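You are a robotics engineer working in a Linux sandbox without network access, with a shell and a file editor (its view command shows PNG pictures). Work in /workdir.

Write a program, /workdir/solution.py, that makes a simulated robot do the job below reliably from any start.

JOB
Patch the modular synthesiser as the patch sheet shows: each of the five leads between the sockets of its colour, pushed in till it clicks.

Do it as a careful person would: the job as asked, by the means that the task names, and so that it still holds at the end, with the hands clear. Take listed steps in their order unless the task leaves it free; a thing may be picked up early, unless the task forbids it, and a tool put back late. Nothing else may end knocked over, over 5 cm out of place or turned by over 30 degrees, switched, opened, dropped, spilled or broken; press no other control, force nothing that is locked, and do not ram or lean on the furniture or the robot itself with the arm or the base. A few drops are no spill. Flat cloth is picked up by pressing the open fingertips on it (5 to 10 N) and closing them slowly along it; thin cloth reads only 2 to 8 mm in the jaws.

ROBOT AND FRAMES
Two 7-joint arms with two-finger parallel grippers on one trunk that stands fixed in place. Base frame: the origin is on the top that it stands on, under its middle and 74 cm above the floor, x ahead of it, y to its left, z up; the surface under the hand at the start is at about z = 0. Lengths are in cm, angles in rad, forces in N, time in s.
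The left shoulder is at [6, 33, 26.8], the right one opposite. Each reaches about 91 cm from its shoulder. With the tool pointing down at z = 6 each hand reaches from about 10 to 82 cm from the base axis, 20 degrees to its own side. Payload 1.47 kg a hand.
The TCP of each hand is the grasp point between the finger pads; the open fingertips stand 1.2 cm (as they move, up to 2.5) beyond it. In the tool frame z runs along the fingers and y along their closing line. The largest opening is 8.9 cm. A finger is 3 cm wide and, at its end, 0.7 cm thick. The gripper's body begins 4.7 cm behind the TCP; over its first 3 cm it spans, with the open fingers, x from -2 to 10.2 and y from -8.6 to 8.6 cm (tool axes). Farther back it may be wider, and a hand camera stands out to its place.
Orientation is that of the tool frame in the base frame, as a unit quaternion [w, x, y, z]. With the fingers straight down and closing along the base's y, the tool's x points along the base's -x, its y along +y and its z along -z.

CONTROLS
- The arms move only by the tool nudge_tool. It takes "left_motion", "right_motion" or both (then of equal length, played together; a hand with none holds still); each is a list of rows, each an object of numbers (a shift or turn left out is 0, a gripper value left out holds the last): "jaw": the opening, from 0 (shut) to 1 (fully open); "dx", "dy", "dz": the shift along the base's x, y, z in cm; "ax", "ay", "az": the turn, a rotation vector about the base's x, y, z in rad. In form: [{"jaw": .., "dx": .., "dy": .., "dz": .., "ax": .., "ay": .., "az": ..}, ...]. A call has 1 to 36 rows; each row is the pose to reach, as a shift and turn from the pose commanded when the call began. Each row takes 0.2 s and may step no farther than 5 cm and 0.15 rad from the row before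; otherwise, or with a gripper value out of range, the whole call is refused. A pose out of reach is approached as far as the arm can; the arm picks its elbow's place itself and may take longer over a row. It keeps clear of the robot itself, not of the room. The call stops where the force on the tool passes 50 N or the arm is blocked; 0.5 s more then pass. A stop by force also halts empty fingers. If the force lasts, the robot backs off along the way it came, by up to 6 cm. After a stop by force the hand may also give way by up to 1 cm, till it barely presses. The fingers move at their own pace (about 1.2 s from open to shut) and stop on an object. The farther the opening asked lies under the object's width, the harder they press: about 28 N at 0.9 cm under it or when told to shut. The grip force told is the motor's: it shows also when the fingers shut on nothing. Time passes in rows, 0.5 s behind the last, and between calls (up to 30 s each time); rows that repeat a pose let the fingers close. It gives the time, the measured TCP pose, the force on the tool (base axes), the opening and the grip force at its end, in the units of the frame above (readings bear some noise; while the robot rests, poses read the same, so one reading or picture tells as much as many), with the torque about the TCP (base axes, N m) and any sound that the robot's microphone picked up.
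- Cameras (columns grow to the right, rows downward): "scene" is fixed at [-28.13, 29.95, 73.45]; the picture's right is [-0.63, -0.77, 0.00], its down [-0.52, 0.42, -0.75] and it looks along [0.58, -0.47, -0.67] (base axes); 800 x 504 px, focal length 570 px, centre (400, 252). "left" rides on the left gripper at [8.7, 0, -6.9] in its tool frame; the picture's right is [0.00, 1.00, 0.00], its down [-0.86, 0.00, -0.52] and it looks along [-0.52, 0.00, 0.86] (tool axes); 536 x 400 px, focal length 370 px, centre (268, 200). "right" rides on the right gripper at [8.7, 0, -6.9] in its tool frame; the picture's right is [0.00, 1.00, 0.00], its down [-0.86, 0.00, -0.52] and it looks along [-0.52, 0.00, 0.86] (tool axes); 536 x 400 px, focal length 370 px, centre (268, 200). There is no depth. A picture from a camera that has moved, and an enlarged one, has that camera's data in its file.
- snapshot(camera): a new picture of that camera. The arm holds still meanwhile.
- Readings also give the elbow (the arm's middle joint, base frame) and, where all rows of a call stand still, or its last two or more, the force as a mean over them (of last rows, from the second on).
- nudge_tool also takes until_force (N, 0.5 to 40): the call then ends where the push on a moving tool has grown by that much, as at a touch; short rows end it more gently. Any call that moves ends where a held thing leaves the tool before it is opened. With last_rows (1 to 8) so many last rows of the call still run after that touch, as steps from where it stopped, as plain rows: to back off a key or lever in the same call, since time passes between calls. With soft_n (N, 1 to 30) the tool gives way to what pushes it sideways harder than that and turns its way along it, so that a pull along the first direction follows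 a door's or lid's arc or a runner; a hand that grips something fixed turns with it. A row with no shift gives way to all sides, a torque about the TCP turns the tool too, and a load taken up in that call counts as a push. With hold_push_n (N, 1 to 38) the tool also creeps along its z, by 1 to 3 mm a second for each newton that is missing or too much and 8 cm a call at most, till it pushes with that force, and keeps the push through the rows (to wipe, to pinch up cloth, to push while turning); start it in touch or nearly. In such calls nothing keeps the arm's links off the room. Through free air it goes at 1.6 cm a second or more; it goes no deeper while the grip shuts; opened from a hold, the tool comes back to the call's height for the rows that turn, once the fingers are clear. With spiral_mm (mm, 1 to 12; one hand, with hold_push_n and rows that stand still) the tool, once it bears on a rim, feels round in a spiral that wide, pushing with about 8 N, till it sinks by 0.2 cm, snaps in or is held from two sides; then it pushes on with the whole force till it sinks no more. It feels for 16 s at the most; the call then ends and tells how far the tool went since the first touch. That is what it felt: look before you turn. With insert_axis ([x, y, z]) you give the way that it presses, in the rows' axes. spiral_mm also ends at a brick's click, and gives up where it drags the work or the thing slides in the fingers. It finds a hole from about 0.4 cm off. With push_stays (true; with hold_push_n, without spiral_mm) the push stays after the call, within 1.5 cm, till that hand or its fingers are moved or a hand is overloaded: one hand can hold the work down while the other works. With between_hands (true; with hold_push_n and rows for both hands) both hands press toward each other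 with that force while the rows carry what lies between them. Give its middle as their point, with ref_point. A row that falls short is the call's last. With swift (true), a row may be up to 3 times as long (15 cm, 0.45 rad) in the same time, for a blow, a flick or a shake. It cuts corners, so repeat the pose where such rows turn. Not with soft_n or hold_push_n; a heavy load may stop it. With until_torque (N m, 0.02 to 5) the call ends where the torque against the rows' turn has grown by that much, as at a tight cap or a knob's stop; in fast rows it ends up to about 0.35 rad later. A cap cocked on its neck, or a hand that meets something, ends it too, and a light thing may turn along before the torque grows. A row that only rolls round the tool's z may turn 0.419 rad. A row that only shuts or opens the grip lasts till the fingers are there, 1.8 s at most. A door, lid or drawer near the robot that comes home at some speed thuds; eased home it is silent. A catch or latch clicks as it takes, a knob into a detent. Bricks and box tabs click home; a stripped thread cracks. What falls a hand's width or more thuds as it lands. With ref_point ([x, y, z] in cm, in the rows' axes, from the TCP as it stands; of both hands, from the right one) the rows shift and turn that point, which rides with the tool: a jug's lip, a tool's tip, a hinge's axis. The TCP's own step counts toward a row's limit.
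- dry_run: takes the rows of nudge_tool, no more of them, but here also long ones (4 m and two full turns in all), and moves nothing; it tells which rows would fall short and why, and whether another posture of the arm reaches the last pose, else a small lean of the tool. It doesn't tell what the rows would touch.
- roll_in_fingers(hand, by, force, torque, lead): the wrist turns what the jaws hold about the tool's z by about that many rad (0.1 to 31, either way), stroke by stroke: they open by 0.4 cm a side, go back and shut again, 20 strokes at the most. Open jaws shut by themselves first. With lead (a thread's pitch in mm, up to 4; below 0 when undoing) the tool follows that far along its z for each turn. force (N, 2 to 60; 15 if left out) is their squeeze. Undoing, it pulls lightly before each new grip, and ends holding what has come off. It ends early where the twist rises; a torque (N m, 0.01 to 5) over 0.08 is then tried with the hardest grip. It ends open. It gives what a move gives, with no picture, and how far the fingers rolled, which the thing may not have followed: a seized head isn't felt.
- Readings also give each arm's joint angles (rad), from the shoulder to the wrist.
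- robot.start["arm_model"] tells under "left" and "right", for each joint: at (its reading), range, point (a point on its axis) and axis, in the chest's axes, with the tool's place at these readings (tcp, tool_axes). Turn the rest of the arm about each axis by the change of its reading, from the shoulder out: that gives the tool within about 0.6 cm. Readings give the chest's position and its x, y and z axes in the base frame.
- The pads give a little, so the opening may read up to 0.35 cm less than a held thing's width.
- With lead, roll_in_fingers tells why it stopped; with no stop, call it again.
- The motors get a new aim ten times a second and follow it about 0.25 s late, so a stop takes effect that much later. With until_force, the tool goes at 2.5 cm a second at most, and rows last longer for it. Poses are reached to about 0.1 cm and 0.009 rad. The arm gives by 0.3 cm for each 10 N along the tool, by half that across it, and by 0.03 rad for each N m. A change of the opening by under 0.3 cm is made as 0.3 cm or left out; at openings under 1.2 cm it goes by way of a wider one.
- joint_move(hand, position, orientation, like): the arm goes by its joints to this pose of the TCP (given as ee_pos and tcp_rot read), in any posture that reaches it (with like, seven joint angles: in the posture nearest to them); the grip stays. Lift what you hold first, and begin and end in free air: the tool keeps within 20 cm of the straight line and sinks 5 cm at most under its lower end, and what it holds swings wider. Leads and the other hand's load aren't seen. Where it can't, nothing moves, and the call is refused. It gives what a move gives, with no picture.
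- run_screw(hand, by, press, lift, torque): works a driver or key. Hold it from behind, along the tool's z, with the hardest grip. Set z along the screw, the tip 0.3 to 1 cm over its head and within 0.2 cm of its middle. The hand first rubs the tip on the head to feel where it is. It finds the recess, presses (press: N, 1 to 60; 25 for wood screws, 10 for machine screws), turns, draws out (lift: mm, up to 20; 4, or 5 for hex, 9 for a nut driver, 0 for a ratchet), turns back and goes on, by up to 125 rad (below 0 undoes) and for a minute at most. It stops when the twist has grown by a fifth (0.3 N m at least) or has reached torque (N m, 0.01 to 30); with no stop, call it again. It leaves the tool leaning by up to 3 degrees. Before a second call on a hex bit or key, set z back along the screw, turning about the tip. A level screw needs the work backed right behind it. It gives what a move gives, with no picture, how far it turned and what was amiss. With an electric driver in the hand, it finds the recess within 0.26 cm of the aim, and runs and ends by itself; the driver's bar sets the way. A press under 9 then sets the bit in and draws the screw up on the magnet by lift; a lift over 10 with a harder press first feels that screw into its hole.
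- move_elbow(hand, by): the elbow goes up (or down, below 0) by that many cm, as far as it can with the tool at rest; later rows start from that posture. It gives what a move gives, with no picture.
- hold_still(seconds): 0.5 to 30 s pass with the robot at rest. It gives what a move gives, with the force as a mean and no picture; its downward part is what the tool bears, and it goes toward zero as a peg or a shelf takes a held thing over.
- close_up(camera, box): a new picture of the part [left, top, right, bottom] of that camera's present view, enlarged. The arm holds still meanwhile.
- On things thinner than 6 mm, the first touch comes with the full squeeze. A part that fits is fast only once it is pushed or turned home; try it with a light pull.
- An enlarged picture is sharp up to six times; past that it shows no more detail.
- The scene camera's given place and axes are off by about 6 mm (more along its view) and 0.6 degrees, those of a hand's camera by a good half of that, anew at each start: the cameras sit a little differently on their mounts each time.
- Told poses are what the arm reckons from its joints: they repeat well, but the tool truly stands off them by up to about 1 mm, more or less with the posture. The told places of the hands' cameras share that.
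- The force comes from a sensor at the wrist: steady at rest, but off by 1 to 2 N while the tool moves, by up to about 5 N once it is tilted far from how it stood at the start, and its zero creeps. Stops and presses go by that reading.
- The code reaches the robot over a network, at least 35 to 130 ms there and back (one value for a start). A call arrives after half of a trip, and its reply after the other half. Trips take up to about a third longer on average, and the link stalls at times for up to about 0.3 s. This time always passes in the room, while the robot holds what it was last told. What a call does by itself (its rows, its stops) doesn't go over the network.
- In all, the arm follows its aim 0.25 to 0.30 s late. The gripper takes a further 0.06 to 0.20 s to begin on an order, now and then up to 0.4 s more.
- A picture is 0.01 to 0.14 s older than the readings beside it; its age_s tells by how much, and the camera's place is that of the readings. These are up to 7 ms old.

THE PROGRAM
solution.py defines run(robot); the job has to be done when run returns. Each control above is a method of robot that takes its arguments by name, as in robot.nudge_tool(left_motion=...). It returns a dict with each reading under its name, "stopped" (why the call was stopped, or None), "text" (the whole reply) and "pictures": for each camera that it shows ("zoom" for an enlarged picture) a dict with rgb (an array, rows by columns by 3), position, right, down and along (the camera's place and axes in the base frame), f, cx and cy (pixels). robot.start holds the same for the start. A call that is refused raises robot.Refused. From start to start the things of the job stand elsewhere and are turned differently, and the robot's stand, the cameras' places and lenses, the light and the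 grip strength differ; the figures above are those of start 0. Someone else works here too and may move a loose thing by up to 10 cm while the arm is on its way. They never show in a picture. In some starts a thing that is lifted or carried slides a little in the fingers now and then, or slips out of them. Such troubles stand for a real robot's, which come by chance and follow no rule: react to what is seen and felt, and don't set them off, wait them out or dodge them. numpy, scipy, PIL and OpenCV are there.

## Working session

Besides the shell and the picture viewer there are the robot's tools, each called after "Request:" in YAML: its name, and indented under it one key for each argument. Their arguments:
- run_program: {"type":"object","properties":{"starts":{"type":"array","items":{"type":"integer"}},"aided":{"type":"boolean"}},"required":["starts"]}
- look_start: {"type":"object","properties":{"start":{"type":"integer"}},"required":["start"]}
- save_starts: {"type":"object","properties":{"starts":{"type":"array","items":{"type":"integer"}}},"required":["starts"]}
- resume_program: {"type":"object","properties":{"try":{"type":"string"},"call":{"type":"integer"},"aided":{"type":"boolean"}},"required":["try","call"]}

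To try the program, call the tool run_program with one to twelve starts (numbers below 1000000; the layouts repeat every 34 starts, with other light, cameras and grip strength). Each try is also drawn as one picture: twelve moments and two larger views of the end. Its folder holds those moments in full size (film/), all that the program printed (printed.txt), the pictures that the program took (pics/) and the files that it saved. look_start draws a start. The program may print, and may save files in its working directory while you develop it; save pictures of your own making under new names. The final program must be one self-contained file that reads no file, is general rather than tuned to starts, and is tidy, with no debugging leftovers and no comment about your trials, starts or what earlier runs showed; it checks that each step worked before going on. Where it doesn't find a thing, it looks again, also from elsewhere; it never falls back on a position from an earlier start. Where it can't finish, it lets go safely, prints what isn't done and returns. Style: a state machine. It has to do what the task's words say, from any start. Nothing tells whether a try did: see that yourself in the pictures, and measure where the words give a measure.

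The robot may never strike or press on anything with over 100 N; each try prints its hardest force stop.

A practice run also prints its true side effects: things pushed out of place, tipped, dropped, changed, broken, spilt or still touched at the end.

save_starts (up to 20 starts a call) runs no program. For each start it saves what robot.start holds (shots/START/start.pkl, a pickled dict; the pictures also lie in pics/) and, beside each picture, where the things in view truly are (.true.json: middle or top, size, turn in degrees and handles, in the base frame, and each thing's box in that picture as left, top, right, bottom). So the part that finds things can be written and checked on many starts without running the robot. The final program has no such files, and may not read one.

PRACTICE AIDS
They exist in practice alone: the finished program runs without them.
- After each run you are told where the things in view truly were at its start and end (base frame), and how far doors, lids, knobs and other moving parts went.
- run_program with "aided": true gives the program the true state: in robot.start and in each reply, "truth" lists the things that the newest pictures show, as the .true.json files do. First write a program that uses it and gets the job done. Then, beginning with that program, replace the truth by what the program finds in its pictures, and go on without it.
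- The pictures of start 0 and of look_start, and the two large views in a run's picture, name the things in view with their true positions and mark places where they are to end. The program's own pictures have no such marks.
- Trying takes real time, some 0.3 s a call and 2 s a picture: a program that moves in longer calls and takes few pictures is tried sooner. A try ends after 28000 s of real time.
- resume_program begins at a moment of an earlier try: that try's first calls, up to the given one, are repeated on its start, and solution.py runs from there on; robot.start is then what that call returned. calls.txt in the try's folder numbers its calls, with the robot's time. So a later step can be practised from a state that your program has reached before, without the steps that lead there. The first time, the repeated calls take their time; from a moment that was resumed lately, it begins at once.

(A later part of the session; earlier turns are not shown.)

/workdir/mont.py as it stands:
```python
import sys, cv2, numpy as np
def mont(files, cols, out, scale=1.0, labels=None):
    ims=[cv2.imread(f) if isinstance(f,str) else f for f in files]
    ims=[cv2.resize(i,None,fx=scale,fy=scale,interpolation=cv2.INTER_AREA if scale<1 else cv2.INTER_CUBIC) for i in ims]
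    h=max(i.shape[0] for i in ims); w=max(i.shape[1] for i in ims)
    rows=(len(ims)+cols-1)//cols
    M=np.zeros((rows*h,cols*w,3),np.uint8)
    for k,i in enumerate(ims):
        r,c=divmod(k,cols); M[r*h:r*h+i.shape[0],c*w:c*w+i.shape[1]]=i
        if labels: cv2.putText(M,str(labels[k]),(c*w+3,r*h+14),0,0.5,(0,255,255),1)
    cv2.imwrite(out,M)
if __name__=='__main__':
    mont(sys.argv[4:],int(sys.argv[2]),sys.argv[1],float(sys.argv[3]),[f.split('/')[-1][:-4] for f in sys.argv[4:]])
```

Request:
run_program:
  starts: [1,2,3,6,8,9,10,11,14,15,16,17]
  aided: true

```text
start 1: the program ran to its end; ended at 34 s after 27 calls; force stops 0; side effects: mini white b is still touched; picture: runs/009_start1/film.png
truly, at the start (base frame, cm): red mini lead middle [28.4, -29.1, 0.3]; red mini plug middle [18.9, -29.3, 0.6], turned -76.0 degrees; red mini plug middle [19.9, -33.4, 0.6], turned -76.0 degrees; yellow mini lead middle [32.8, 12.3, 0.3]; green mini lead middle [43.0, -49.0, 0.3]; green mini plug middle [34.2, -45.4, 0.6], turned -99.0 degrees; green mini plug middle [33.6, -49.6, 0.6], turned -99.0 degrees; blue mini lead middle [21.9, 21.8, 0.3]; white mini lead middle [40.7, 30.4, 0.3]; white mini plug middle [33.6, 36.6, 0.6], turned -119.0 degrees; white mini plug middle [31.6, 33.0, 0.6], turned -119.0 degrees; patch sheet middle [43.8, -13.7, 14.7], turned -89.0 degrees; filter knob middle [30.6, -15.9, 5.5], turned to 220.0 degrees (shut 0.0, open 300.0); noise knob middle [30.6, -20.9, 5.5], turned to 0.0 degrees (shut 0.0, open 300.0); envelope knob middle [30.6, -10.9, 5.5], turned to 70.0 degrees (shut 0.0, open 300.0); oscillator knob middle [30.6, -5.9, 5.5], turned to 150.0 degrees (shut 0.0, open 300.0)
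truly, at the end (base frame, cm): red mini lead middle [28.4, -29.1, 0.3]; red mini plug middle [18.9, -29.3, 0.6], turned -76.0 degrees; red mini plug middle [19.9, -33.4, 0.6], turned -76.0 degrees; yellow mini lead middle [32.8, 12.3, 0.3]; yellow mini plug middle [23.4, 10.9, 0.6], turned -94.0 degrees; green mini lead middle [43.0, -49.0, 0.3]; green mini plug middle [34.2, -45.4, 0.6], turned -99.0 degrees; green mini plug middle [33.6, -49.6, 0.6], turned -99.0 degrees; blue mini lead middle [21.9, 21.8, 0.3]; white mini lead middle [37.2, 38.5, 24.2]; white mini plug middle [37.2, 35.4, 8.1], turned 141.0 degrees; white mini plug middle [29.9, 40.0, 35.8], turned -78.0 degrees; patch sheet middle [43.8, -13.7, 14.7], turned -89.0 degrees; filter knob middle [30.6, -15.9, 5.5], turned to 220.0 degrees (shut 0.0, open 300.0); noise knob middle [30.6, -20.9, 5.5], turned to 0.0 degrees (shut 0.0, open 300.0); envelope knob middle [30.6, -10.9, 5.5], turned to 70.0 degrees (shut 0.0, open 300.0)
truly, parts that move: filter knob turns from 0 (shut) to 300 (open) degrees: 220 at the start, 220 to 220 on the way, 220 at the end; noise knob turns from 0 (shut) to 300 (open) degrees: 0 at the start, 0 to 0 on the way, 0 at the end; envelope knob turns from 0 (shut) to 300 (open) degrees: 70 at the start, 70 to 70 on the way, 70 at the end; oscillator knob turns from 0 (shut) to 300 (open) degrees: 150 at the start, 150 to 150 on the way, 150 at the end; clock knob turns from 0 (shut) to 300 (open) degrees: 110 at the start, 110 to 110 on the way, 110 at the end; sequencer knob turns from 0 (shut) to 300 (open) degrees: 190 at the start, 190 to 190 on the way, 190 at the end

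start 2: the program ran to its end; ended at 37 s after 27 calls; force stops 0; side effects: none; picture: runs/009_start2/film.png
truly, at the start (base frame, cm): red mini lead middle [18.2, -12.5, 0.3]; red mini plug middle [8.9, -10.7, 0.6], turned -88.0 degrees; red mini plug middle [9.0, -14.9, 0.6], turned -89.0 degrees; yellow mini lead middle [26.3, 30.7, 0.3]; yellow mini plug middle [16.7, 30.1, 0.6], turned -68.0 degrees; yellow mini plug middle [18.3, 26.2, 0.6], turned -68.0 degrees; green mini lead middle [34.4, -25.5, 0.3]; green mini plug middle [25.0, -26.0, 0.6], turned -74.0 degrees; green mini plug middle [26.1, -30.1, 0.6], turned -74.0 degrees; blue mini lead middle [32.8, 36.9, 0.3]; blue mini plug middle [23.3, 36.9, 0.6], turned -77.0 degrees; blue mini plug middle [24.2, 32.8, 0.6], turned -77.0 degrees; white mini lead middle [23.9, 43.7, 0.3]; patch sheet middle [39.3, -0.5, 14.7], turned -90.0 degrees; envelope knob middle [26.8, -0.7, 5.5], turned to 70.0 degrees (shut 0.0, open 300.0); oscillator knob middle [26.5, 4.3, 5.5], turned to 150.0 degrees (shut 0.0, open 300.0)
truly, at the end (base frame, cm): red mini lead middle [13.3, -14.3, 0.3]; red mini plug middle [1.8, -19.2, 0.6], turned -55.0 degrees; red mini plug middle [16.3, -24.3, 0.6], turned -11.0 degrees; yellow mini lead middle [26.3, 30.7, 0.3]; yellow mini plug middle [16.7, 30.1, 0.6], turned -68.0 degrees; yellow mini plug middle [18.3, 26.2, 0.6], turned -68.0 degrees; green mini lead middle [34.4, -25.5, 0.3]; green mini plug middle [25.0, -26.0, 0.6], turned -74.0 degrees; green mini plug middle [26.1, -30.1, 0.6], turned -74.0 degrees; blue mini lead middle [32.8, 36.9, 0.3]; blue mini plug middle [23.3, 36.9, 0.6], turned -77.0 degrees; blue mini plug middle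 [24.2, 32.8, 0.6], turned -77.0 degrees; white mini lead middle [23.9, 43.7, 0.3]; brown diffuser block middle [18.8, -58.4, 5.0], turned -91.0 degrees; sequencer knob middle [26.2, 9.3, 5.5], turned to 190.0 degrees (shut 0.0, open 300.0); teal diffuser block middle [11.3, -58.4, 3.8], turned -93.0 degrees
truly, parts that move: envelope knob turns from 0 (shut) to 300 (open) degrees: 70 at the start, 70 to 70 on the way, 70 at the end; oscillator knob turns from 0 (shut) to 300 (open) degrees: 150 at the start, 150 to 150 on the way, 150 at the end; noise knob turns from 0 (shut) to 300 (open) degrees: 0 at the start, 0 to 0 on the way, 0 at the end; filter knob turns from 0 (shut) to 300 (open) degrees: 220 at the start, 220 to 220 on the way, 220 at the end; clock knob turns from 0 (shut) to 300 (open) degrees: 110 at the start, 110 to 110 on the way, 110 at the end; sequencer knob turns from 0 (shut) to 300 (open) degrees: 190 at the start, 190 to 190 on the way, 190 at the end

start 3: the program ran to its end; ended at 37 s after 27 calls; force stops 0; side effects: mini blue a is still touched; picture: runs/009_start3/film.png
truly, at the start (base frame, cm): red mini lead middle [17.6, -14.4, 0.3]; red mini plug middle [8.2, -16.0, 0.6], turned -67.0 degrees; red mini plug middle [9.9, -19.9, 0.6], turned -67.0 degrees; yellow mini lead middle [32.3, 30.6, 0.3]; yellow mini plug middle [23.1, 28.4, 0.6], turned -64.0 degrees; yellow mini plug middle [24.9, 24.6, 0.6], turned -64.0 degrees; green mini lead middle [27.1, -36.1, 0.3]; green mini plug middle [20.9, -28.9, 0.6], turned -126.0 degrees; green mini plug middle [18.4, -32.3, 0.6], turned -126.0 degrees; blue mini lead middle [34.2, 39.9, 0.3]; blue mini plug middle [25.1, 42.6, 0.6], turned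 -94.0 degrees; blue mini plug middle [24.8, 38.4, 0.6], turned -94.0 degrees; patch sheet middle [39.2, 2.2, 14.7], turned -89.0 degrees; envelope knob middle [24.3, 1.5, 5.5], turned to 70.0 degrees (shut 0.0, open 300.0); oscillator knob middle [24.7, 6.5, 5.5], turned to 150.0 degrees (shut 0.0, open 300.0); filter knob middle [23.9, -3.5, 5.5], turned to 220.0 degrees (shut 0.0, open 300.0)
truly, at the end (base frame, cm): red mini lead middle [17.6, -14.4, 0.3]; red mini plug middle [8.2, -16.0, 0.6], turned -67.0 degrees; red mini plug middle [9.9, -19.9, 0.6], turned -67.0 degrees; yellow mini lead middle [32.3, 30.6, 0.3]; yellow mini plug middle [23.1, 28.4, 0.6], turned -64.0 degrees; yellow mini plug middle [24.9, 24.6, 0.6], turned -64.0 degrees; green mini lead middle [27.1, -36.1, 0.3]; green mini plug middle [20.9, -28.9, 0.6], turned -126.0 degrees; green mini plug middle [18.4, -32.3, 0.6], turned -126.0 degrees; blue mini lead middle [40.3, 42.2, 24.7]; blue mini plug middle [32.7, 40.7, 35.9], turned -75.0 degrees; blue mini plug middle [41.1, 39.0, 8.9], turned 100.0 degrees; patch sheet middle [39.2, 2.2, 14.7], turned -89.0 degrees; envelope knob middle [24.3, 1.5, 5.5], turned to 70.0 degrees (shut 0.0, open 300.0); oscillator knob middle [24.7, 6.5, 5.5], turned to 150.0 degrees (shut 0.0, open 300.0); filter knob middle [23.9, -3.5, 5.5], turned to 220.0 degrees (shut 0.0, open 300.0)
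truly, parts that move: envelope knob turns from 0 (shut) to 300 (open) degrees: 70 at the start, 70 to 70 on the way, 70 at the end; oscillator knob turns from 0 (shut) to 300 (open) degrees: 150 at the start, 150 to 150 on the way, 150 at the end; filter knob turns from 0 (shut) to 300 (open) degrees: 220 at the start, 220 to 220 on the way, 220 at the end; clock knob turns from 0 (shut) to 300 (open) degrees: 110 at the start, 110 to 110 on the way, 110 at the end

start 6: the program ran to its end; ended at 36 s after 27 calls; force stops 0; side effects: mini white b is still touched; picture: runs/009_start6/film.png
truly, at the start (base frame, cm): red mini lead middle [41.5, -35.6, 0.3]; red mini plug middle [32.0, -35.6, 0.6], turned -77.0 degrees; red mini plug middle [33.0, -39.7, 0.6], turned -77.0 degrees; yellow mini lead middle [31.4, 14.7, 0.3]; yellow mini plug middle [21.9, 13.9, 0.6], turned -72.0 degrees; yellow mini plug middle [23.2, 9.9, 0.6], turned -72.0 degrees; green mini lead middle [30.0, -39.0, 0.3]; blue mini lead middle [20.0, 14.1, 0.3]; blue mini plug middle [11.1, 17.4, 0.6], turned -98.0 degrees; blue mini plug middle [10.6, 13.3, 0.6], turned -98.0 degrees; white mini lead middle [39.0, 31.3, 0.3]; white mini plug middle [31.6, 37.2, 0.6], turned -115.0 degrees; white mini plug middle [29.8, 33.4, 0.6], turned -116.0 degrees; patch sheet middle [43.4, -11.0, 14.7], turned -90.0 degrees; filter knob middle [28.7, -20.0, 5.5], turned to 220.0 degrees (shut 0.0, open 300.0); noise knob middle [28.0, -24.9, 5.5], turned to 0.0 degrees (shut 0.0, open 300.0)
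truly, at the end (base frame, cm): red mini lead middle [41.5, -35.6, 0.3]; red mini plug middle [32.0, -35.6, 0.6], turned -77.0 degrees; red mini plug middle [33.0, -39.7, 0.6], turned -77.0 degrees; yellow mini lead middle [31.4, 14.7, 0.3]; yellow mini plug middle [21.9, 13.9, 0.6], turned -72.0 degrees; yellow mini plug middle [23.2, 9.9, 0.6], turned -72.0 degrees; green mini lead middle [30.0, -39.0, 0.3]; green mini plug middle [20.6, -37.5, 0.6], turned -86.0 degrees; blue mini lead middle [20.0, 14.1, 0.3]; blue mini plug middle [11.1, 17.4, 0.6], turned -98.0 degrees; blue mini plug middle [10.6, 13.3, 0.6], turned -98.0 degrees; white mini lead middle [37.6, 39.6, 24.7]; white mini plug middle [37.8, 38.7, 8.5], turned 143.0 degrees; white mini plug middle [29.9, 39.9, 35.9], turned -75.0 degrees; patch sheet middle [43.4, -11.0, 14.7], turned -90.0 degrees; noise knob middle [28.0, -24.9, 5.5], turned to 0.0 degrees (shut 0.0, open 300.0)
truly, parts that move: filter knob turns from 0 (shut) to 300 (open) degrees: 220 at the start, 220 to 220 on the way, 220 at the end; noise knob turns from 0 (shut) to 300 (open) degrees: 0 at the start, 0 to 0 on the way, 0 at the end

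start 8: the program ran to its end; ended at 35 s after 27 calls; force stops 0; side effects: mini white a is still touched; picture: runs/009_start8/film.png
truly, at the start (base frame, cm): red mini lead middle [26.5, -30.4, 0.3]; red mini plug middle [17.3, -28.0, 0.6], turned -92.0 degrees; red mini plug middle [17.2, -32.2, 0.6], turned -92.0 degrees; yellow mini lead middle [35.1, 21.9, 0.3]; yellow mini plug middle [26.5, 18.1, 0.6], turned -53.0 degrees; yellow mini plug middle [29.0, 14.7, 0.6], turned -53.0 degrees; green mini lead middle [24.2, -38.6, 0.3]; blue mini lead middle [37.6, 26.5, 0.4]; blue mini plug middle [28.7, 30.4, 0.6], turned -102.0 degrees; blue mini plug middle [28.2, 25.4, 0.6], turned -97.0 degrees; white mini lead middle [35.7, 46.4, 0.3]; white mini plug middle [27.0, 42.7, 0.6], turned -54.0 degrees; white mini plug middle [29.5, 39.3, 0.6], turned -54.0 degrees; patch sheet middle [39.5, -8.7, 14.7], turned -90.0 degrees; noise knob middle [23.4, -17.7, 5.5], turned to 0.0 degrees (shut 0.0, open 300.0); filter knob middle [23.0, -12.7, 5.5], turned to 220.0 degrees (shut 0.0, open 300.0)
truly, at the end (base frame, cm): red mini lead middle [26.5, -30.4, 0.3]; red mini plug middle [17.3, -28.0, 0.6], turned -92.0 degrees; red mini plug middle [17.2, -32.2, 0.6], turned -92.0 degrees; yellow mini lead middle [35.1, 21.9, 0.3]; yellow mini plug middle [26.5, 18.1, 0.6], turned -53.0 degrees; yellow mini plug middle [29.0, 14.7, 0.6], turned -53.0 degrees; green mini lead middle [24.2, -38.6, 0.3]; blue mini lead middle [37.6, 26.5, 0.4]; blue mini plug middle [28.7, 30.4, 0.6], turned -102.0 degrees; blue mini plug middle [28.2, 25.4, 0.6], turned -97.0 degrees; white mini lead middle [37.5, 39.7, 25.0]; white mini plug middle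 [29.9, 39.9, 35.9], turned -75.0 degrees; white mini plug middle [37.7, 33.6, 10.2], turned 93.0 degrees; patch sheet middle [39.5, -8.7, 14.7], turned -90.0 degrees; filter knob middle [23.0, -12.7, 5.5], turned to 220.0 degrees (shut 0.0, open 300.0); noise knob middle [23.4, -17.7, 5.5], turned to 0.0 degrees (shut 0.0, open 300.0)
truly, parts that move: noise knob turns from 0 (shut) to 300 (open) degrees: 0 at the start, 0 to 0 on the way, 0 at the end; filter knob turns from 0 (shut) to 300 (open) degrees: 220 at the start, 220 to 220 on the way, 220 at the end; clock knob turns from 0 (shut) to 300 (open) degrees: 110 at the start, 110 to 110 on the way, 110 at the end

start 9: the program ran to its end; ended at 36 s after 27 calls; force stops 0; side effects: mini white b is still touched; picture: runs/009_start9/film.png
truly, at the start (base frame, cm): red mini lead middle [39.4, -39.9, 0.3]; red mini plug middle [32.5, -33.4, 0.6], turned -120.0 degrees; red mini plug middle [30.4, -37.0, 0.6], turned -120.0 degrees; yellow mini lead middle [32.2, 14.2, 0.3]; yellow mini plug middle [23.0, 16.4, 0.6], turned -91.0 degrees; yellow mini plug middle [22.9, 12.2, 0.6], turned -91.0 degrees; blue mini lead middle [20.8, 20.4, 0.3]; blue mini plug middle [12.5, 25.1, 0.6], turned -107.0 degrees; blue mini plug middle [11.3, 21.1, 0.6], turned -107.0 degrees; white mini lead middle [40.1, 30.8, 0.3]; white mini plug middle [33.2, 37.3, 0.6], turned -121.0 degrees; white mini plug middle [31.0, 33.7, 0.6], turned -121.0 degrees; patch sheet middle [43.4, -11.0, 14.7], turned -90.0 degrees; envelope knob middle [27.2, -12.9, 5.5], turned to 70.0 degrees (shut 0.0, open 300.0); filter knob middle [26.0, -17.8, 5.5], turned to 220.0 degrees (shut 0.0, open 300.0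); oscillator knob middle [28.4, -8.1, 5.5], turned to 150.0 degrees (shut 0.0, open 300.0)
truly, at the end (base frame, cm): red mini lead middle [39.4, -39.9, 0.3]; red mini plug middle [32.5, -33.4, 0.6], turned -120.0 degrees; red mini plug middle [30.4, -37.0, 0.6], turned -120.0 degrees; yellow mini lead middle [32.2, 14.2, 0.3]; yellow mini plug middle [23.0, 16.4, 0.6], turned -91.0 degrees; yellow mini plug middle [22.9, 12.2, 0.6], turned -91.0 degrees; blue mini lead middle [20.8, 20.4, 0.3]; blue mini plug middle [12.5, 25.1, 0.6], turned -107.0 degrees; blue mini plug middle [11.3, 21.1, 0.6], turned -107.0 degrees; white mini lead middle [37.5, 39.6, 24.8]; white mini plug middle [37.8, 38.5, 8.5], turned 142.0 degrees; white mini plug middle [29.9, 40.0, 36.0], turned -75.0 degrees; patch sheet middle [43.4, -11.0, 14.7], turned -90.0 degrees; filter knob middle [26.0, -17.8, 5.5], turned to 220.0 degrees (shut 0.0, open 300.0); envelope knob middle [27.2, -12.9, 5.5], turned to 70.0 degrees (shut 0.0, open 300.0); noise knob middle [24.8, -22.6, 5.5], turned to 0.0 degrees (shut 0.0, open 300.0)
truly, parts that move: envelope knob turns from 0 (shut) to 300 (open) degrees: 70 at the start, 70 to 70 on the way, 70 at the end; filter knob turns from 0 (shut) to 300 (open) degrees: 220 at the start, 220 to 220 on the way, 220 at the end; oscillator knob turns from 0 (shut) to 300 (open) degrees: 150 at the start, 150 to 150 on the way, 150 at the end; noise knob turns from 0 (shut) to 300 (open) degrees: 0 at the start, 0 to 0 on the way, 0 at the end

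start 10: the program ran to its end; ended at 34 s after 27 calls; force stops 0; side effects: mini white a is still touched; picture: runs/009_start10/film.png
truly, at the start (base frame, cm): red mini lead middle [27.4, -34.6, 0.3]; red mini plug middle [18.7, -30.7, 0.6], turned -102.0 degrees; red mini plug middle [17.9, -34.8, 0.6], turned -102.0 degrees; yellow mini lead middle [43.7, 10.5, 0.3]; yellow mini plug middle [37.0, 13.6, 0.6], turned -129.0 degrees; yellow mini plug middle [34.3, 10.4, 0.6], turned -129.0 degrees; green mini lead middle [22.8, -46.5, 0.3]; blue mini lead middle [23.1, 22.0, 0.3]; blue mini plug middle [13.9, 19.7, 0.6], turned -63.0 degrees; blue mini plug middle [15.8, 16.0, 0.6], turned -63.0 degrees; white mini lead middle [39.1, 26.8, 0.3]; white mini plug middle [31.0, 31.8, 0.6], turned -109.0 degrees; white mini plug middle [29.6, 27.8, 0.6], turned -109.0 degrees; patch sheet middle [44.3, -12.2, 14.7], turned -91.0 degrees; filter knob middle [29.4, -18.7, 5.5], turned to 220.0 degrees (shut 0.0, open 300.0); noise knob middle [29.2, -23.7, 5.5], turned to 0.0 degrees (shut 0.0, open 300.0)
truly, at the end (base frame, cm): red mini lead middle [27.4, -34.6, 0.3]; red mini plug middle [18.7, -30.7, 0.6], turned -102.0 degrees; red mini plug middle [17.9, -34.8, 0.6], turned -102.0 degrees; yellow mini lead middle [43.7, 10.5, 0.3]; yellow mini plug middle [37.0, 13.6, 0.6], turned -129.0 degrees; yellow mini plug middle [34.3, 10.4, 0.6], turned -129.0 degrees; green mini lead middle [22.8, -46.5, 0.3]; blue mini lead middle [23.1, 22.0, 0.3]; blue mini plug middle [13.9, 19.7, 0.6], turned -63.0 degrees; blue mini plug middle [15.8, 16.0, 0.6], turned -63.0 degrees; white mini lead middle [37.4, 39.6, 25.0]; white mini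 plug middle [29.8, 40.0, 35.9], turned -75.0 degrees; white mini plug middle [37.6, 33.4, 10.3], turned 91.0 degrees; patch sheet middle [44.3, -12.2, 14.7], turned -91.0 degrees; filter knob middle [29.4, -18.7, 5.5], turned to 220.0 degrees (shut 0.0, open 300.0); noise knob middle [29.2, -23.7, 5.5], turned to 0.0 degrees (shut 0.0, open 300.0)
truly, parts that move: filter knob turns from 0 (shut) to 300 (open) degrees: 220 at the start, 220 to 220 on the way, 220 at the end; noise knob turns from 0 (shut) to 300 (open) degrees: 0 at the start, 0 to 0 on the way, 0 at the end

start 11: the program ran to its end; ended at 38 s after 27 calls; force stops 0; side effects: mini white a is still touched; picture: runs/009_start11/film.png
truly, at the start (base frame, cm): red mini lead middle [42.2, -34.6, 0.3]; red mini plug middle [32.5, -35.2, 0.6], turned -61.0 degrees; red mini plug middle [34.5, -38.9, 0.6], turned -61.0 degrees; yellow mini lead middle [19.1, 5.0, 0.3]; yellow mini plug middle [11.5, 10.6, 0.6], turned -113.0 degrees; yellow mini plug middle [9.8, 6.8, 0.6], turned -114.0 degrees; green mini lead middle [17.1, -44.3, 0.3]; blue mini lead middle [29.1, 21.1, 0.3]; blue mini plug middle [20.0, 23.8, 0.6], turned -93.0 degrees; blue mini plug middle [19.7, 19.6, 0.6], turned -93.0 degrees; white mini lead middle [36.4, 29.4, 0.3]; white mini plug middle [29.6, 36.1, 0.6], turned -122.0 degrees; white mini plug middle [27.4, 32.5, 0.6], turned -122.0 degrees; patch sheet middle [42.9, -11.1, 14.7], turned -90.0 degrees; noise knob middle [31.9, -21.2, 5.5], turned to 0.0 degrees (shut 0.0, open 300.0); filter knob middle [31.5, -16.2, 5.5], turned to 220.0 degrees (shut 0.0, open 300.0)
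truly, at the end (base frame, cm): red mini lead middle [42.2, -34.6, 0.3]; red mini plug middle [32.5, -35.2, 0.6], turned -61.0 degrees; red mini plug middle [34.5, -38.9, 0.6], turned -61.0 degrees; yellow mini lead middle [19.1, 5.0, 0.3]; yellow mini plug middle [11.5, 10.6, 0.6], turned -113.0 degrees; yellow mini plug middle [9.8, 6.8, 0.6], turned -114.0 degrees; green mini lead middle [17.1, -44.3, 0.3]; blue mini lead middle [29.1, 21.1, 0.3]; blue mini plug middle [20.0, 23.8, 0.6], turned -93.0 degrees; blue mini plug middle [19.7, 19.6, 0.6], turned -93.0 degrees; white mini lead middle [37.5, 40.7, 24.8]; white mini plug middle [29.9, 39.9, 36.0], turned -75.0 degrees; white mini plug middle [38.0, 36.5, 9.3], turned 97.0 degrees; patch sheet middle [42.9, -11.1, 14.7], turned -90.0 degrees; noise knob middle [31.9, -21.2, 5.5], turned to 0.0 degrees (shut 0.0, open 300.0); filter knob middle [31.5, -16.2, 5.5], turned to 220.0 degrees (shut 0.0, open 300.0)
truly, parts that move: noise knob turns from 0 (shut) to 300 (open) degrees: 0 at the start, 0 to 0 on the way, 0 at the end; filter knob turns from 0 (shut) to 300 (open) degrees: 220 at the start, 220 to 220 on the way, 220 at the end

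start 14: the program ran to its end; ended at 35 s after 27 calls; force stops 0; side effects: mini green b is still touched; picture: runs/009_start14/film.png
truly, at the start (base frame, cm): red mini lead middle [34.8, -35.5, 0.3]; red mini plug middle [26.7, -30.6, 0.6], turned -109.0 degrees; red mini plug middle [25.4, -34.5, 0.6], turned -109.0 degrees; green mini lead middle [41.7, -47.9, 0.3]; green mini plug middle [33.6, -42.9, 0.6], turned -109.0 degrees; green mini plug middle [32.2, -46.8, 0.6], turned -109.0 degrees; blue mini lead middle [34.3, 27.9, 0.3]; blue mini plug middle [25.4, 24.7, 0.6], turned -58.0 degrees; blue mini plug middle [27.6, 21.2, 0.6], turned -58.0 degrees; white mini lead middle [28.3, 38.6, 0.3]; patch sheet middle [43.4, -11.0, 14.7], turned -90.0 degrees; noise knob middle [31.8, -21.6, 5.5], turned to 0.0 degrees (shut 0.0, open 300.0); filter knob middle [31.2, -16.7, 5.5], turned to 220.0 degrees (shut 0.0, open 300.0); envelope knob middle [30.7, -11.7, 5.5], turned to 70.0 degrees (shut 0.0, open 300.0); oscillator knob middle [30.1, -6.7, 5.5], turned to 150.0 degrees (shut 0.0, open 300.0); modular synthesiser middle [26.0, -9.7, 2.6], turned -83.0 degrees
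truly, at the end (base frame, cm): red mini lead middle [34.8, -35.5, 0.3]; red mini plug middle [26.7, -30.6, 0.6], turned -109.0 degrees; red mini plug middle [25.4, -34.5, 0.6], turned -109.0 degrees; green mini lead middle [37.4, -40.2, 24.7]; green mini plug middle [37.7, -34.8, 9.6], turned 132.0 degrees; green mini plug middle [29.9, -39.9, 36.0], turned -106.0 degrees; blue mini lead middle [34.3, 27.9, 0.3]; blue mini plug middle [25.4, 24.7, 0.6], turned -58.0 degrees; blue mini plug middle [27.6, 21.2, 0.6], turned -58.0 degrees; white mini lead middle [28.3, 38.6, 0.3]; noise knob middle [31.8, -21.6, 5.5], turned to 0.0 degrees (shut 0.0, open 300.0); clock knob middle [28.9, 3.2, 5.5], turned to 110.0 degrees (shut 0.0, open 300.0); sequencer knob middle [29.5, -1.8, 5.5], turned to 190.0 degrees (shut 0.0, open 300.0); filter knob middle [31.2, -16.7, 5.5], turned to 220.0 degrees (shut 0.0, open 300.0); patch sheet middle [43.4, -11.0, 14.7], turned -90.0 degrees; oscillator knob middle [30.1, -6.7, 5.5], turned to 150.0 degrees (shut 0.0, open 300.0)
truly, parts that move: noise knob turns from 0 (shut) to 300 (open) degrees: 0 at the start, 0 to 0 on the way, 0 at the end; filter knob turns from 0 (shut) to 300 (open) degrees: 220 at the start, 220 to 220 on the way, 220 at the end; envelope knob turns from 0 (shut) to 300 (open) degrees: 70 at the start, 70 to 70 on the way, 70 at the end; oscillator knob turns from 0 (shut) to 300 (open) degrees: 150 at the start, 150 to 150 on the way, 150 at the end; clock knob turns from 0 (shut) to 300 (open) degrees: 110 at the start, 110 to 110 on the way, 110 at the end; sequencer knob turns from 0 (shut) to 300 (open) degrees: 190 at the start, 190 to 190 on the way, 190 at the end

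start 15: the program ran to its end; ended at 32 s after 27 calls; force stops 0; side effects: mini yellow a is still touched; picture: runs/009_start15/film.png
truly, at the start (base frame, cm): red mini lead middle [29.0, -22.6, 0.3]; red mini plug middle [19.6, -21.5, 0.6], turned -84.0 degrees; red mini plug middle [20.0, -25.7, 0.6], turned -84.0 degrees; yellow mini lead middle [37.9, 22.6, 0.3]; yellow mini plug middle [28.4, 23.4, 0.6], turned -82.0 degrees; yellow mini plug middle [29.0, 19.3, 0.6], turned -82.0 degrees; green mini lead middle [28.7, -32.6, 0.3]; green mini plug middle [19.2, -33.2, 0.6], turned -73.0 degrees; green mini plug middle [20.4, -37.2, 0.6], turned -73.0 degrees; blue mini lead middle [25.8, 24.7, 0.3]; blue mini plug middle [16.6, 26.9, 0.6], turned -91.0 degrees; blue mini plug middle [16.5, 22.7, 0.6], turned -91.0 degrees; white mini lead middle [29.9, 45.5, 0.3]; white mini plug middle [20.6, 43.6, 0.6], turned -66.0 degrees; white mini plug middle [22.4, 39.8, 0.6], turned -66.0 degrees; patch sheet middle [43.6, -5.7, 14.7], turned -89.0 degrees
truly, at the end (base frame, cm): red mini lead middle [29.0, -22.6, 0.3]; red mini plug middle [19.6, -21.5, 0.6], turned -84.0 degrees; red mini plug middle [20.0, -25.7, 0.6], turned -84.0 degrees; yellow mini lead middle [37.5, 39.6, 24.9]; yellow mini plug middle [29.9, 40.0, 35.8], turned -75.0 degrees; yellow mini plug middle [37.6, 33.4, 10.2], turned 91.0 degrees; green mini lead middle [28.7, -32.6, 0.3]; green mini plug middle [19.2, -33.2, 0.6], turned -73.0 degrees; green mini plug middle [20.4, -37.2, 0.6], turned -73.0 degrees; blue mini lead middle [25.8, 24.8, 0.3]; blue mini plug middle [16.6, 26.9, 0.6], turned -90.0 degrees; blue mini plug middle [16.6, 22.7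, 0.6], turned -91.0 degrees; white mini lead middle [29.9, 45.5, 0.3]; white mini plug middle [20.6, 43.6, 0.6], turned -66.0 degrees; white mini plug middle [22.4, 39.8, 0.6], turned -66.0 degrees; patch sheet middle [43.6, -5.7, 14.7], turned -89.0 degrees
truly, parts that move: clock knob turns from 0 (shut) to 300 (open) degrees: 110 at the start, 110 to 110 on the way, 110 at the end

start 16: the program ran to its end; ended at 36 s after 27 calls; force stops 0; side effects: mini green a is still touched; picture: runs/009_start16/film.png
truly, at the start (base frame, cm): red mini lead middle [31.8, -26.9, 0.3]; red mini plug middle [23.4, -23.1, 0.6], turned -108.0 degrees; red mini plug middle [22.1, -27.1, 0.6], turned -108.0 degrees; yellow mini lead middle [19.4, 21.5, 0.3]; yellow mini plug middle [10.2, 23.7, 0.6], turned -91.0 degrees; yellow mini plug middle [10.1, 19.5, 0.6], turned -91.0 degrees; green mini lead middle [41.8, -29.6, 0.3]; green mini plug middle [32.5, -31.7, 0.6], turned -65.0 degrees; green mini plug middle [34.3, -35.5, 0.6], turned -65.0 degrees; blue mini lead middle [29.9, 25.4, 0.3]; blue mini plug middle [22.6, 31.5, 0.6], turned -117.0 degrees; blue mini plug middle [20.7, 27.8, 0.6], turned -117.0 degrees; white mini lead middle [29.5, 37.5, 0.3]; white mini plug middle [21.3, 42.2, 0.6], turned -107.0 degrees; white mini plug middle [20.1, 38.2, 0.6], turned -107.0 degrees; patch sheet middle [43.4, -1.0, 14.7], turned -90.0 degrees
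truly, at the end (base frame, cm): red mini lead middle [31.8, -26.9, 0.3]; red mini plug middle [23.4, -23.1, 0.6], turned -108.0 degrees; red mini plug middle [22.1, -27.1, 0.6], turned -108.0 degrees; yellow mini lead middle [19.4, 21.5, 0.3]; yellow mini plug middle [10.2, 23.7, 0.6], turned -91.0 degrees; yellow mini plug middle [10.1, 19.5, 0.6], turned -91.0 degrees; green mini lead middle [40.2, -40.8, 23.9]; green mini plug middle [32.6, -40.6, 35.8], turned -110.0 degrees; green mini plug middle [40.2, -40.5, 7.7], turned 71.0 degrees; blue mini lead middle [29.9, 25.4, 0.3]; blue mini plug middle [22.6, 31.5, 0.6], turned -117.0 degrees; blue mini plug middle [20.7, 27.8, 0.6], turned -117.0 degrees; white mini lead middle [29.5, 37.5, 0.3]; white mini plug middle [21.3, 42.2, 0.6], turned -107.0 degrees; white mini plug middle [20.1, 38.2, 0.6], turned -107.0 degrees; clock knob middle [24.0, 10.8, 5.5], turned to 110.0 degrees (shut 0.0, open 300.0)
truly, parts that move: noise knob turns from 0 (shut) to 300 (open) degrees: 0 at the start, 0 to 0 on the way, 0 at the end; clock knob turns from 0 (shut) to 300 (open) degrees: 110 at the start, 110 to 110 on the way, 110 at the end

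start 17: the program ran to its end; ended at 32 s after 27 calls; force stops 0; side effects: mini red b is still touched; picture: runs/009_start17/film.png
truly, at the start (base frame, cm): red mini lead middle [39.7, -40.5, 0.3]; red mini plug middle [32.1, -34.7, 0.6], turned -115.0 degrees; red mini plug middle [30.4, -38.5, 0.6], turned -115.0 degrees; yellow mini lead middle [19.3, 1.9, 0.3]; yellow mini plug middle [12.7, 8.7, 0.6], turned -123.0 degrees; yellow mini plug middle [10.4, 5.2, 0.7], turned -125.0 degrees; green mini lead middle [25.4, -44.1, 0.3]; green mini plug middle [15.9, -44.0, 0.6], turned -78.0 degrees; green mini plug middle [16.8, -48.1, 0.6], turned -78.0 degrees; blue mini lead middle [19.6, 15.6, 0.3]; blue mini plug middle [13.2, 22.6, 0.6], turned -125.0 degrees; blue mini plug middle [10.8, 19.2, 0.6], turned -125.0 degrees; white mini lead middle [32.7, 33.6, 0.3]; white mini plug middle [23.4, 31.9, 0.6], turned -67.0 degrees; white mini plug middle [25.0, 28.0, 0.6], turned -67.0 degrees; patch sheet middle [43.5, -10.5, 14.7], turned -88.0 degrees
truly, at the end (base frame, cm): red mini lead middle [37.5, -39.7, 25.0]; red mini plug middle [37.6, -33.7, 10.2], turned 136.0 degrees; red mini plug middle [29.8, -40.0, 35.8], turned -105.0 degrees; yellow mini lead middle [19.3, 1.9, 0.3]; yellow mini plug middle [12.7, 8.7, 0.6], turned -123.0 degrees; yellow mini plug middle [10.4, 5.2, 0.7], turned -125.0 degrees; green mini lead middle [25.4, -44.1, 0.3]; green mini plug middle [15.9, -44.0, 0.6], turned -78.0 degrees; green mini plug middle [16.8, -48.1, 0.6], turned -78.0 degrees; blue mini lead middle [19.6, 15.6, 0.3]; blue mini plug middle [13.2, 22.6, 0.6], turned -125.0 degrees; blue mini plug middle [10.8, 19.2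, 0.6], turned -125.0 degrees; white mini lead middle [32.7, 33.6, 0.3]; white mini plug middle [23.4, 31.9, 0.6], turned -67.0 degrees; white mini plug middle [25.0, 28.0, 0.6], turned -67.0 degrees; noise knob middle [28.4, -25.4, 5.5], turned to 0.0 degrees (shut 0.0, open 300.0)
truly, parts that move: noise knob turns from 0 (shut) to 300 (open) degrees: 0 at the start, 0 to 0 on the way, 0 at the end; clock knob turns from 0 (shut) to 300 (open) degrees: 110 at the start, 110 to 110 on the way, 110 at the end
```

```bash
cd /workdir/runs; for d in $(ls -d 0* | tail -12); do echo $d; cat $d/log.txt | sed 's/array//; s/None \[\]//' | tr '\n' '|' | tr -s ' '; echo; done
```

```text
009_start1
white mini plug [31.6, 33.0, 0.6] -> [31.6, 33.0, 0.6]|pin 0 width 1.16 force 24.9|9.9 w 1.16 (([ 0.1 , -0.08, 2.11]), 90) |12.7 w 1.16 (([0.12, 0.04, 2.24]), 93) |14.3 w 1.16 (([0.1 , 0.01, 2.21]), 96) |17.8 w 1.16 (([ 0.1 , -0.03, 2.31]), 96) |19.5 w 1.16 (([ 0.1 , -0.01, 2.2 ]), 96) |23.0 w 1.16 (([ 0.08, -0.02, 2.17]), 96) |24.9 w 1.16 (([0.04, 0.02, 2.17]), 96) |28.4 w 1.16 (([ 0.16, -0.01, 2.18]), 96) |30.1 w 1.16 (([0.15, 0.01, 2.27]), 96) |33.7 w 1.16 (([0.06, 0.01, 2.23]), 96) |86.6572470664978
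009_start10
white mini plug [31.0, 31.8, 0.6] -> [31.0, 31.8, 0.6]|pin 0 width 1.15 force 27.5|9.2 w 1.15 (([0.15, 0.04, 2.13]), 90) |11.9 w 1.15 (([ 0.2 , -0.02, 2.06]), 90) |13.2 w 1.15 (([ 0.11, -0.02, 2.14]), 90) |16.6 w 1.15 (([ 0.15, -0.02, 2.12]), 90) |19.1 w 1.15 (([ 0.17, -0.05, 2.11]), 90) |23.3 w 1.15 (([ 0.22, -0. , 2.12]), 90) |25.7 w 1.15 (([0.17, 0.05, 2.12]), 90) |29.2 w 1.15 (([0.15, 0.03, 2.12]), 90) |30.9 w 1.15 (([0.16, 0. , 2.09]), 90) |34.4 w 1.15 (([ 0.15, -0. , 2.14]), 90) |69.8612871170044
009_start11
white mini plug [29.6, 36.1, 0.6] -> [29.6, 36.1, 0.6]|pin 0 width 1.15 force 27.7|9.7 w 1.15 (([0.21, 0.02, 2.07]), 90) |12.4 w 1.15 (([ 0.17, -0.03, 2.09]), 90) |14.2 w 1.15 (([ 0.15, -0.01, 2.08]), 90) |17.8 w 1.15 (([0.16, 0.03, 2.09]), 90) |20.3 w 1.15 (([ 0.2 , -0.02, 2.07]), 90) |24.6 w 1.15 (([0.17, 0.06, 2.08]), 90) |27.1 w 1.15 (([ 0.16, -0.03, 2.06]), 90) |31.5 w 1.15 (([ 0.17, -0.03, 2.06]), 90) |34.0 w 1.15 (([0.15, 0.02, 2.08]), 90) |38.3 w 1.15 (([ 0.16, -0.02, 2.08]), 90) |95.75387907028198
009_start14
green mini plug [32.2, -46.8, 0.6] -> [32.2, -46.8, 0.6]|pin 0 width 1.17 force 28.3|9.7 w 1.17 (([0.06, 0.02, 2.03]), 90) |12.4 w 1.17 (([0.07, 0.02, 2.04]), 90) |14.6 w 1.17 (([ 0.11, -0.04, 2.07]), 90) |18.2 w 1.17 (([ 0.09, -0.07, 2.11]), 90) |20.2 w 1.17 (([ 0.06, -0.06, 2.02]), 90) |23.8 w 1.17 (([ 0.05, -0.06, 2.05]), 90) |25.7 w 1.17 (([ 0.1 , -0.05, 2.05]), 90) |29.2 w 1.17 (([ 0.04, -0.02, 2.05]), 90) |31.0 w 1.17 (([0.06, 0.05, 2.01]), 90) |34.6 w 1.17 (([0.08, 0.05, 1.93]), 93) |109.43159246444702
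009_start15
yellow mini plug [28.4, 23.4, 0.6] -> [28.4, 23.4, 0.6]|pin 0 width 1.16 force 27.7|9.1 w 1.16 (([ 0.17, -0.04, 2.22]), 90) |11.8 w 1.16 (([0.16, 0.01, 2.26]), 90) |12.9 w 1.16 (([ 0.18, -0.04, 2.24]), 90) |16.4 w 1.16 (([0.22, 0.04, 2.27]), 90) |18.2 w 1.16 (([0.12, 0.06, 2.27]), 90) |21.8 w 1.16 (([ 0.24, -0.01, 2.27]), 90) |23.5 w 1.16 (([ 0.23, -0.04, 2.21]), 90) |27.0 w 1.16 (([0.2 , 0.01, 2.2 ]), 90) |28.8 w 1.16 (([0.15, 0.03, 2.28]), 90) |32.3 w 1.16 (([0.15, 0.01, 2.21]), 90) |102.41027069091797
009_start16
green mini plug [32.5, -31.7, 0.6] -> [32.5, -31.7, 0.6]|pin 1 width 0.37 force 24.8|10.1 w 0.37 (([-2.69, 0.01, 2.11]), 90) |12.9 w 0.37 (([-2.7 , 0. , 2.11]), 90) |14.5 w 0.37 (([-2.67, 0.02, 2.13]), 91) |18.1 w 0.37 (([-2.68, -0.02, 2.14]), 91) |20.0 w 0.33 (([-2.75, -0. , 2.15]), 92) |23.6 w 0.33 (([-2.66, 0.04, 2.15]), 92) |25.5 w 0.33 (([-2.71, -0.01, 2.19]), 97) |29.1 w 0.33 (([-2.65, 0.04, 2.2 ]), 97) |31.6 w 0.33 (([-2.7 , -0.01, 2.18]), 97) |36.0 w 0.33 (([-2.68, 0.03, 2.24]), 97) |112.0797507762909
009_start17
red mini plug [30.4, -38.5, 0.6] -> [30.4, -38.5, 0.6]|pin 0 width 1.16 force 23.5|9.1 w 1.16 (([0.21, 0.04, 2.14]), 90) |11.7 w 1.16 (([0.17, 0.01, 2.13]), 90) |13.4 w 1.16 (([0.18, 0.02, 2.16]), 90) |16.8 w 1.16 (([ 0.21, -0.07, 2.13]), 90) |18.6 w 1.16 (([ 0.2 , -0.07, 2.19]), 90) |22.0 w 1.16 (([0.21, 0.01, 2.11]), 90) |23.8 w 1.16 (([0.16, 0.01, 2.23]), 90) |27.3 w 1.16 (([ 0.21, -0.04, 2.11]), 90) |28.9 w 1.16 (([ 0.17, -0.05, 2.23]), 90) |32.4 w 1.16 (([ 0.19, -0.06, 2.22]), 90) |69.73533368110657
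009_start2
red mini plug [8.9, -10.7, 0.6] -> [8.9, -10.7, 0.6]|pin 1 width 0.37 force 24.6|9.7 w 0.37 (([-2.75, -0.07, 2.07]), 90) |11.8 w 0.0 (([ 4.49, -8.18, 30.71]), 89) stopped in row 8 (right hand): the held thing left the tool; the commanded pose is now the measured one []|13.9 w 0.0 (([10.63, -2.51, 44.39]), 90) |17.5 w 0.0 (([17.14, 11.56, 37.45]), 90) |20.0 w 0.0 (([10.77, -2.12, 44.37]), 90) |24.3 w 0.0 (([17.24, 11.6 , 37.43]), 90) |26.1 w 0.0 (([10.73, -2.53, 44.37]), 90) |29.6 w 0.0 (([17.16, 11.43, 37.49]), 90) |32.1 w 0.0 (([10.88, -2.06, 44.34]), 90) |36.4 w 0.0 (([17.17, 11.47, 37.47]), 90) |69.30624103546143
009_start3
blue mini plug [25.1, 42.6, 0.6] -> [25.1, 42.6, 0.6]|pin 1 width 0.32 force 25.4|9.5 w 0.32 (([-2.66, -0.03, 2.05]), 90) |12.2 w 0.32 (([-2.64, 0.06, 2.02]), 90) |14.9 w 0.32 (([-2.7 , -0.01, 2.07]), 90) |19.2 w 0.32 (([-2.69, 0.06, 2.04]), 90) |21.1 w 0.32 (([-2.72, -0.02, 2.05]), 90) |24.6 w 0.32 (([-2.68, 0.05, 2.13]), 90) |26.5 w 0.32 (([-2.7 , -0.03, 2.05]), 90) |30.0 w 0.32 (([-2.69, -0.02, 2.02]), 90) |32.5 w 0.32 (([-2.75, -0.02, 2.09]), 90) |36.9 w 0.32 (([-2.72, -0. , 2.09]), 90) |111.21697664260864
009_start6
white mini plug [29.8, 33.4, 0.6] -> [29.8, 33.4, 0.6]|pin 0 width 1.15 force 28.2|9.6 w 1.15 (([ 0.21, -0.09, 2.07]), 90) |12.3 w 1.15 (([ 0.14, -0.05, 2.11]), 90) |13.8 w 1.15 (([0.15, 0.02, 2.19]), 90) |17.2 w 1.15 (([ 0.18, -0.05, 2.12]), 90) |19.7 w 1.15 (([ 0.14, -0.04, 2.13]), 90) |23.4 w 1.15 (([ 0.14, -0.04, 2.1 ]), 90) |25.1 w 1.15 (([0.11, 0.04, 2.14]), 90) |29.4 w 1.15 (([0.12, 0. , 2.08]), 90) |31.9 w 1.15 (([0.08, 0.02, 2.1 ]), 90) |36.2 w 1.15 (([ 0.14, -0. , 2.15]), 90) |70.12293028831482
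009_start8
white mini plug [27.0, 42.7, 0.6] -> [27.0, 42.7, 0.6]|pin 0 width 1.15 force 27.6|9.6 w 1.15 (([0.15, 0. , 2.07]), 90) |12.3 w 1.15 (([ 0.1 , -0.02, 2.02]), 90) |14.3 w 1.15 (([ 0.18, -0.02, 2.06]), 90) |17.8 w 1.15 (([0.08, 0.05, 2.03]), 90) |19.6 w 1.15 (([ 0.16, -0.03, 2.08]), 90) |23.2 w 1.15 (([ 0.13, -0.07, 2.07]), 90) |25.7 w 1.15 (([0.09, 0.05, 2.02]), 90) |30.0 w 1.15 (([ 0.13, -0.01, 2.07]), 90) |31.8 w 1.15 (([0.11, 0.03, 2.03]), 90) |35.3 w 1.15 (([ 0.17, -0.03, 2.06]), 90) |88.28290247917175
009_start9
white mini plug [31.0, 33.7, 0.6] -> [31.0, 33.7, 0.6]|pin 0 width 1.16 force 27.8|9.4 w 1.16 (([0.16, 0.04, 2.17]), 90) |12.2 w 1.16 (([ 0.06, -0.08, 2.15]), 90) |13.9 w 1.16 (([0.09, 0.02, 2.11]), 90) |17.3 w 1.16 (([0.01, 0. , 2.19]), 90) |19.7 w 1.16 (([ 0.08, -0.09, 2.15]), 90) |23.1 w 1.16 (([0.07, 0.01, 2.08]), 90) |24.8 w 1.16 (([ 0.09, -0.04, 2.22]), 90) |29.0 w 1.16 (([ 0.04, -0. , 2.18]), 90) |31.4 w 1.16 (([0.04, 0. , 2.18]), 90) |35.6 w 1.16 (([0.02, 0.02, 2.14]), 90) |71.42569828033447
```

View /workdir/runs/009_start2/film.png

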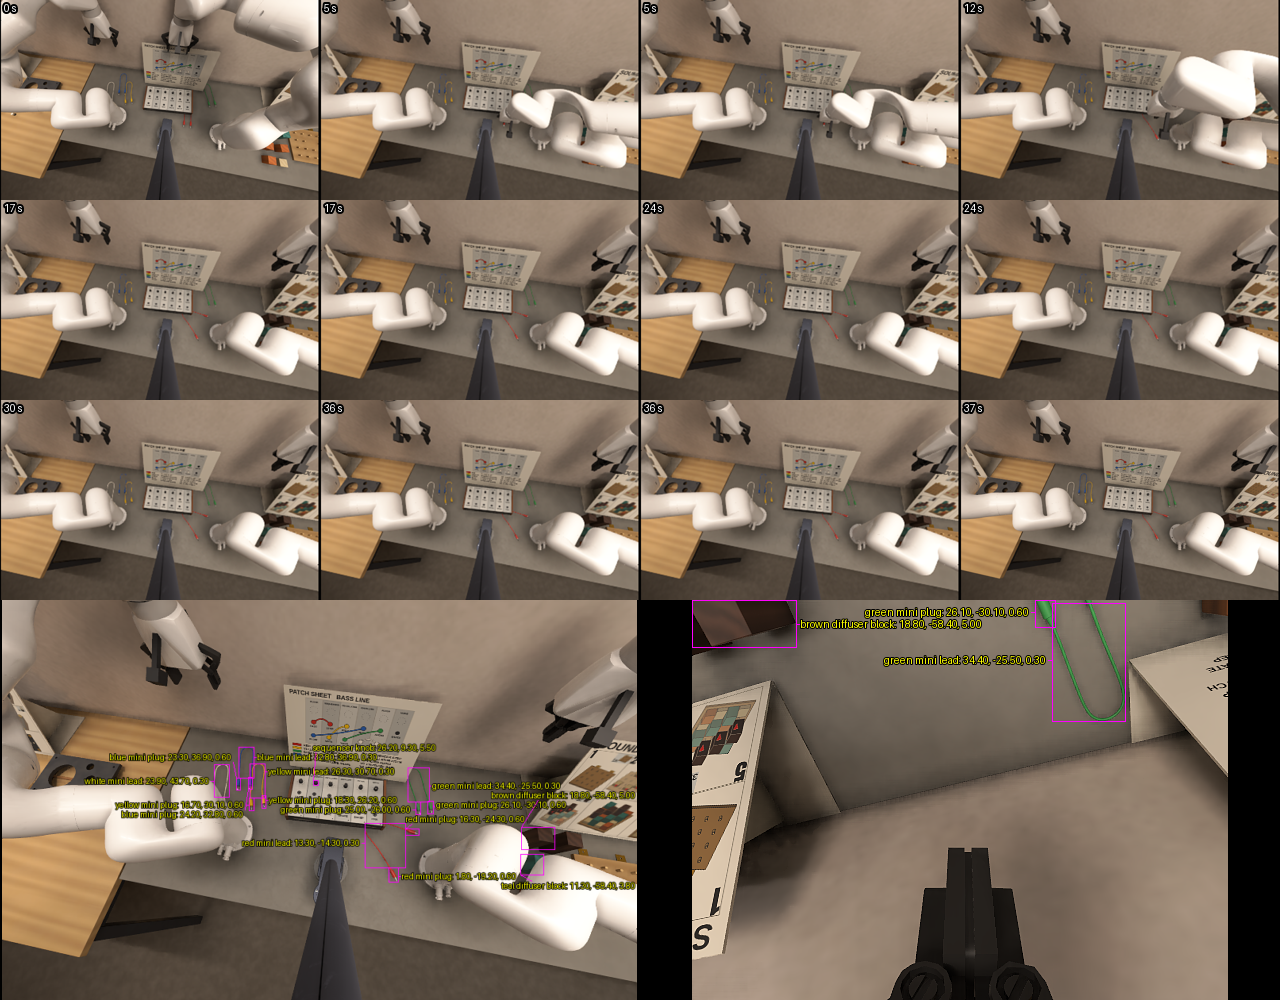

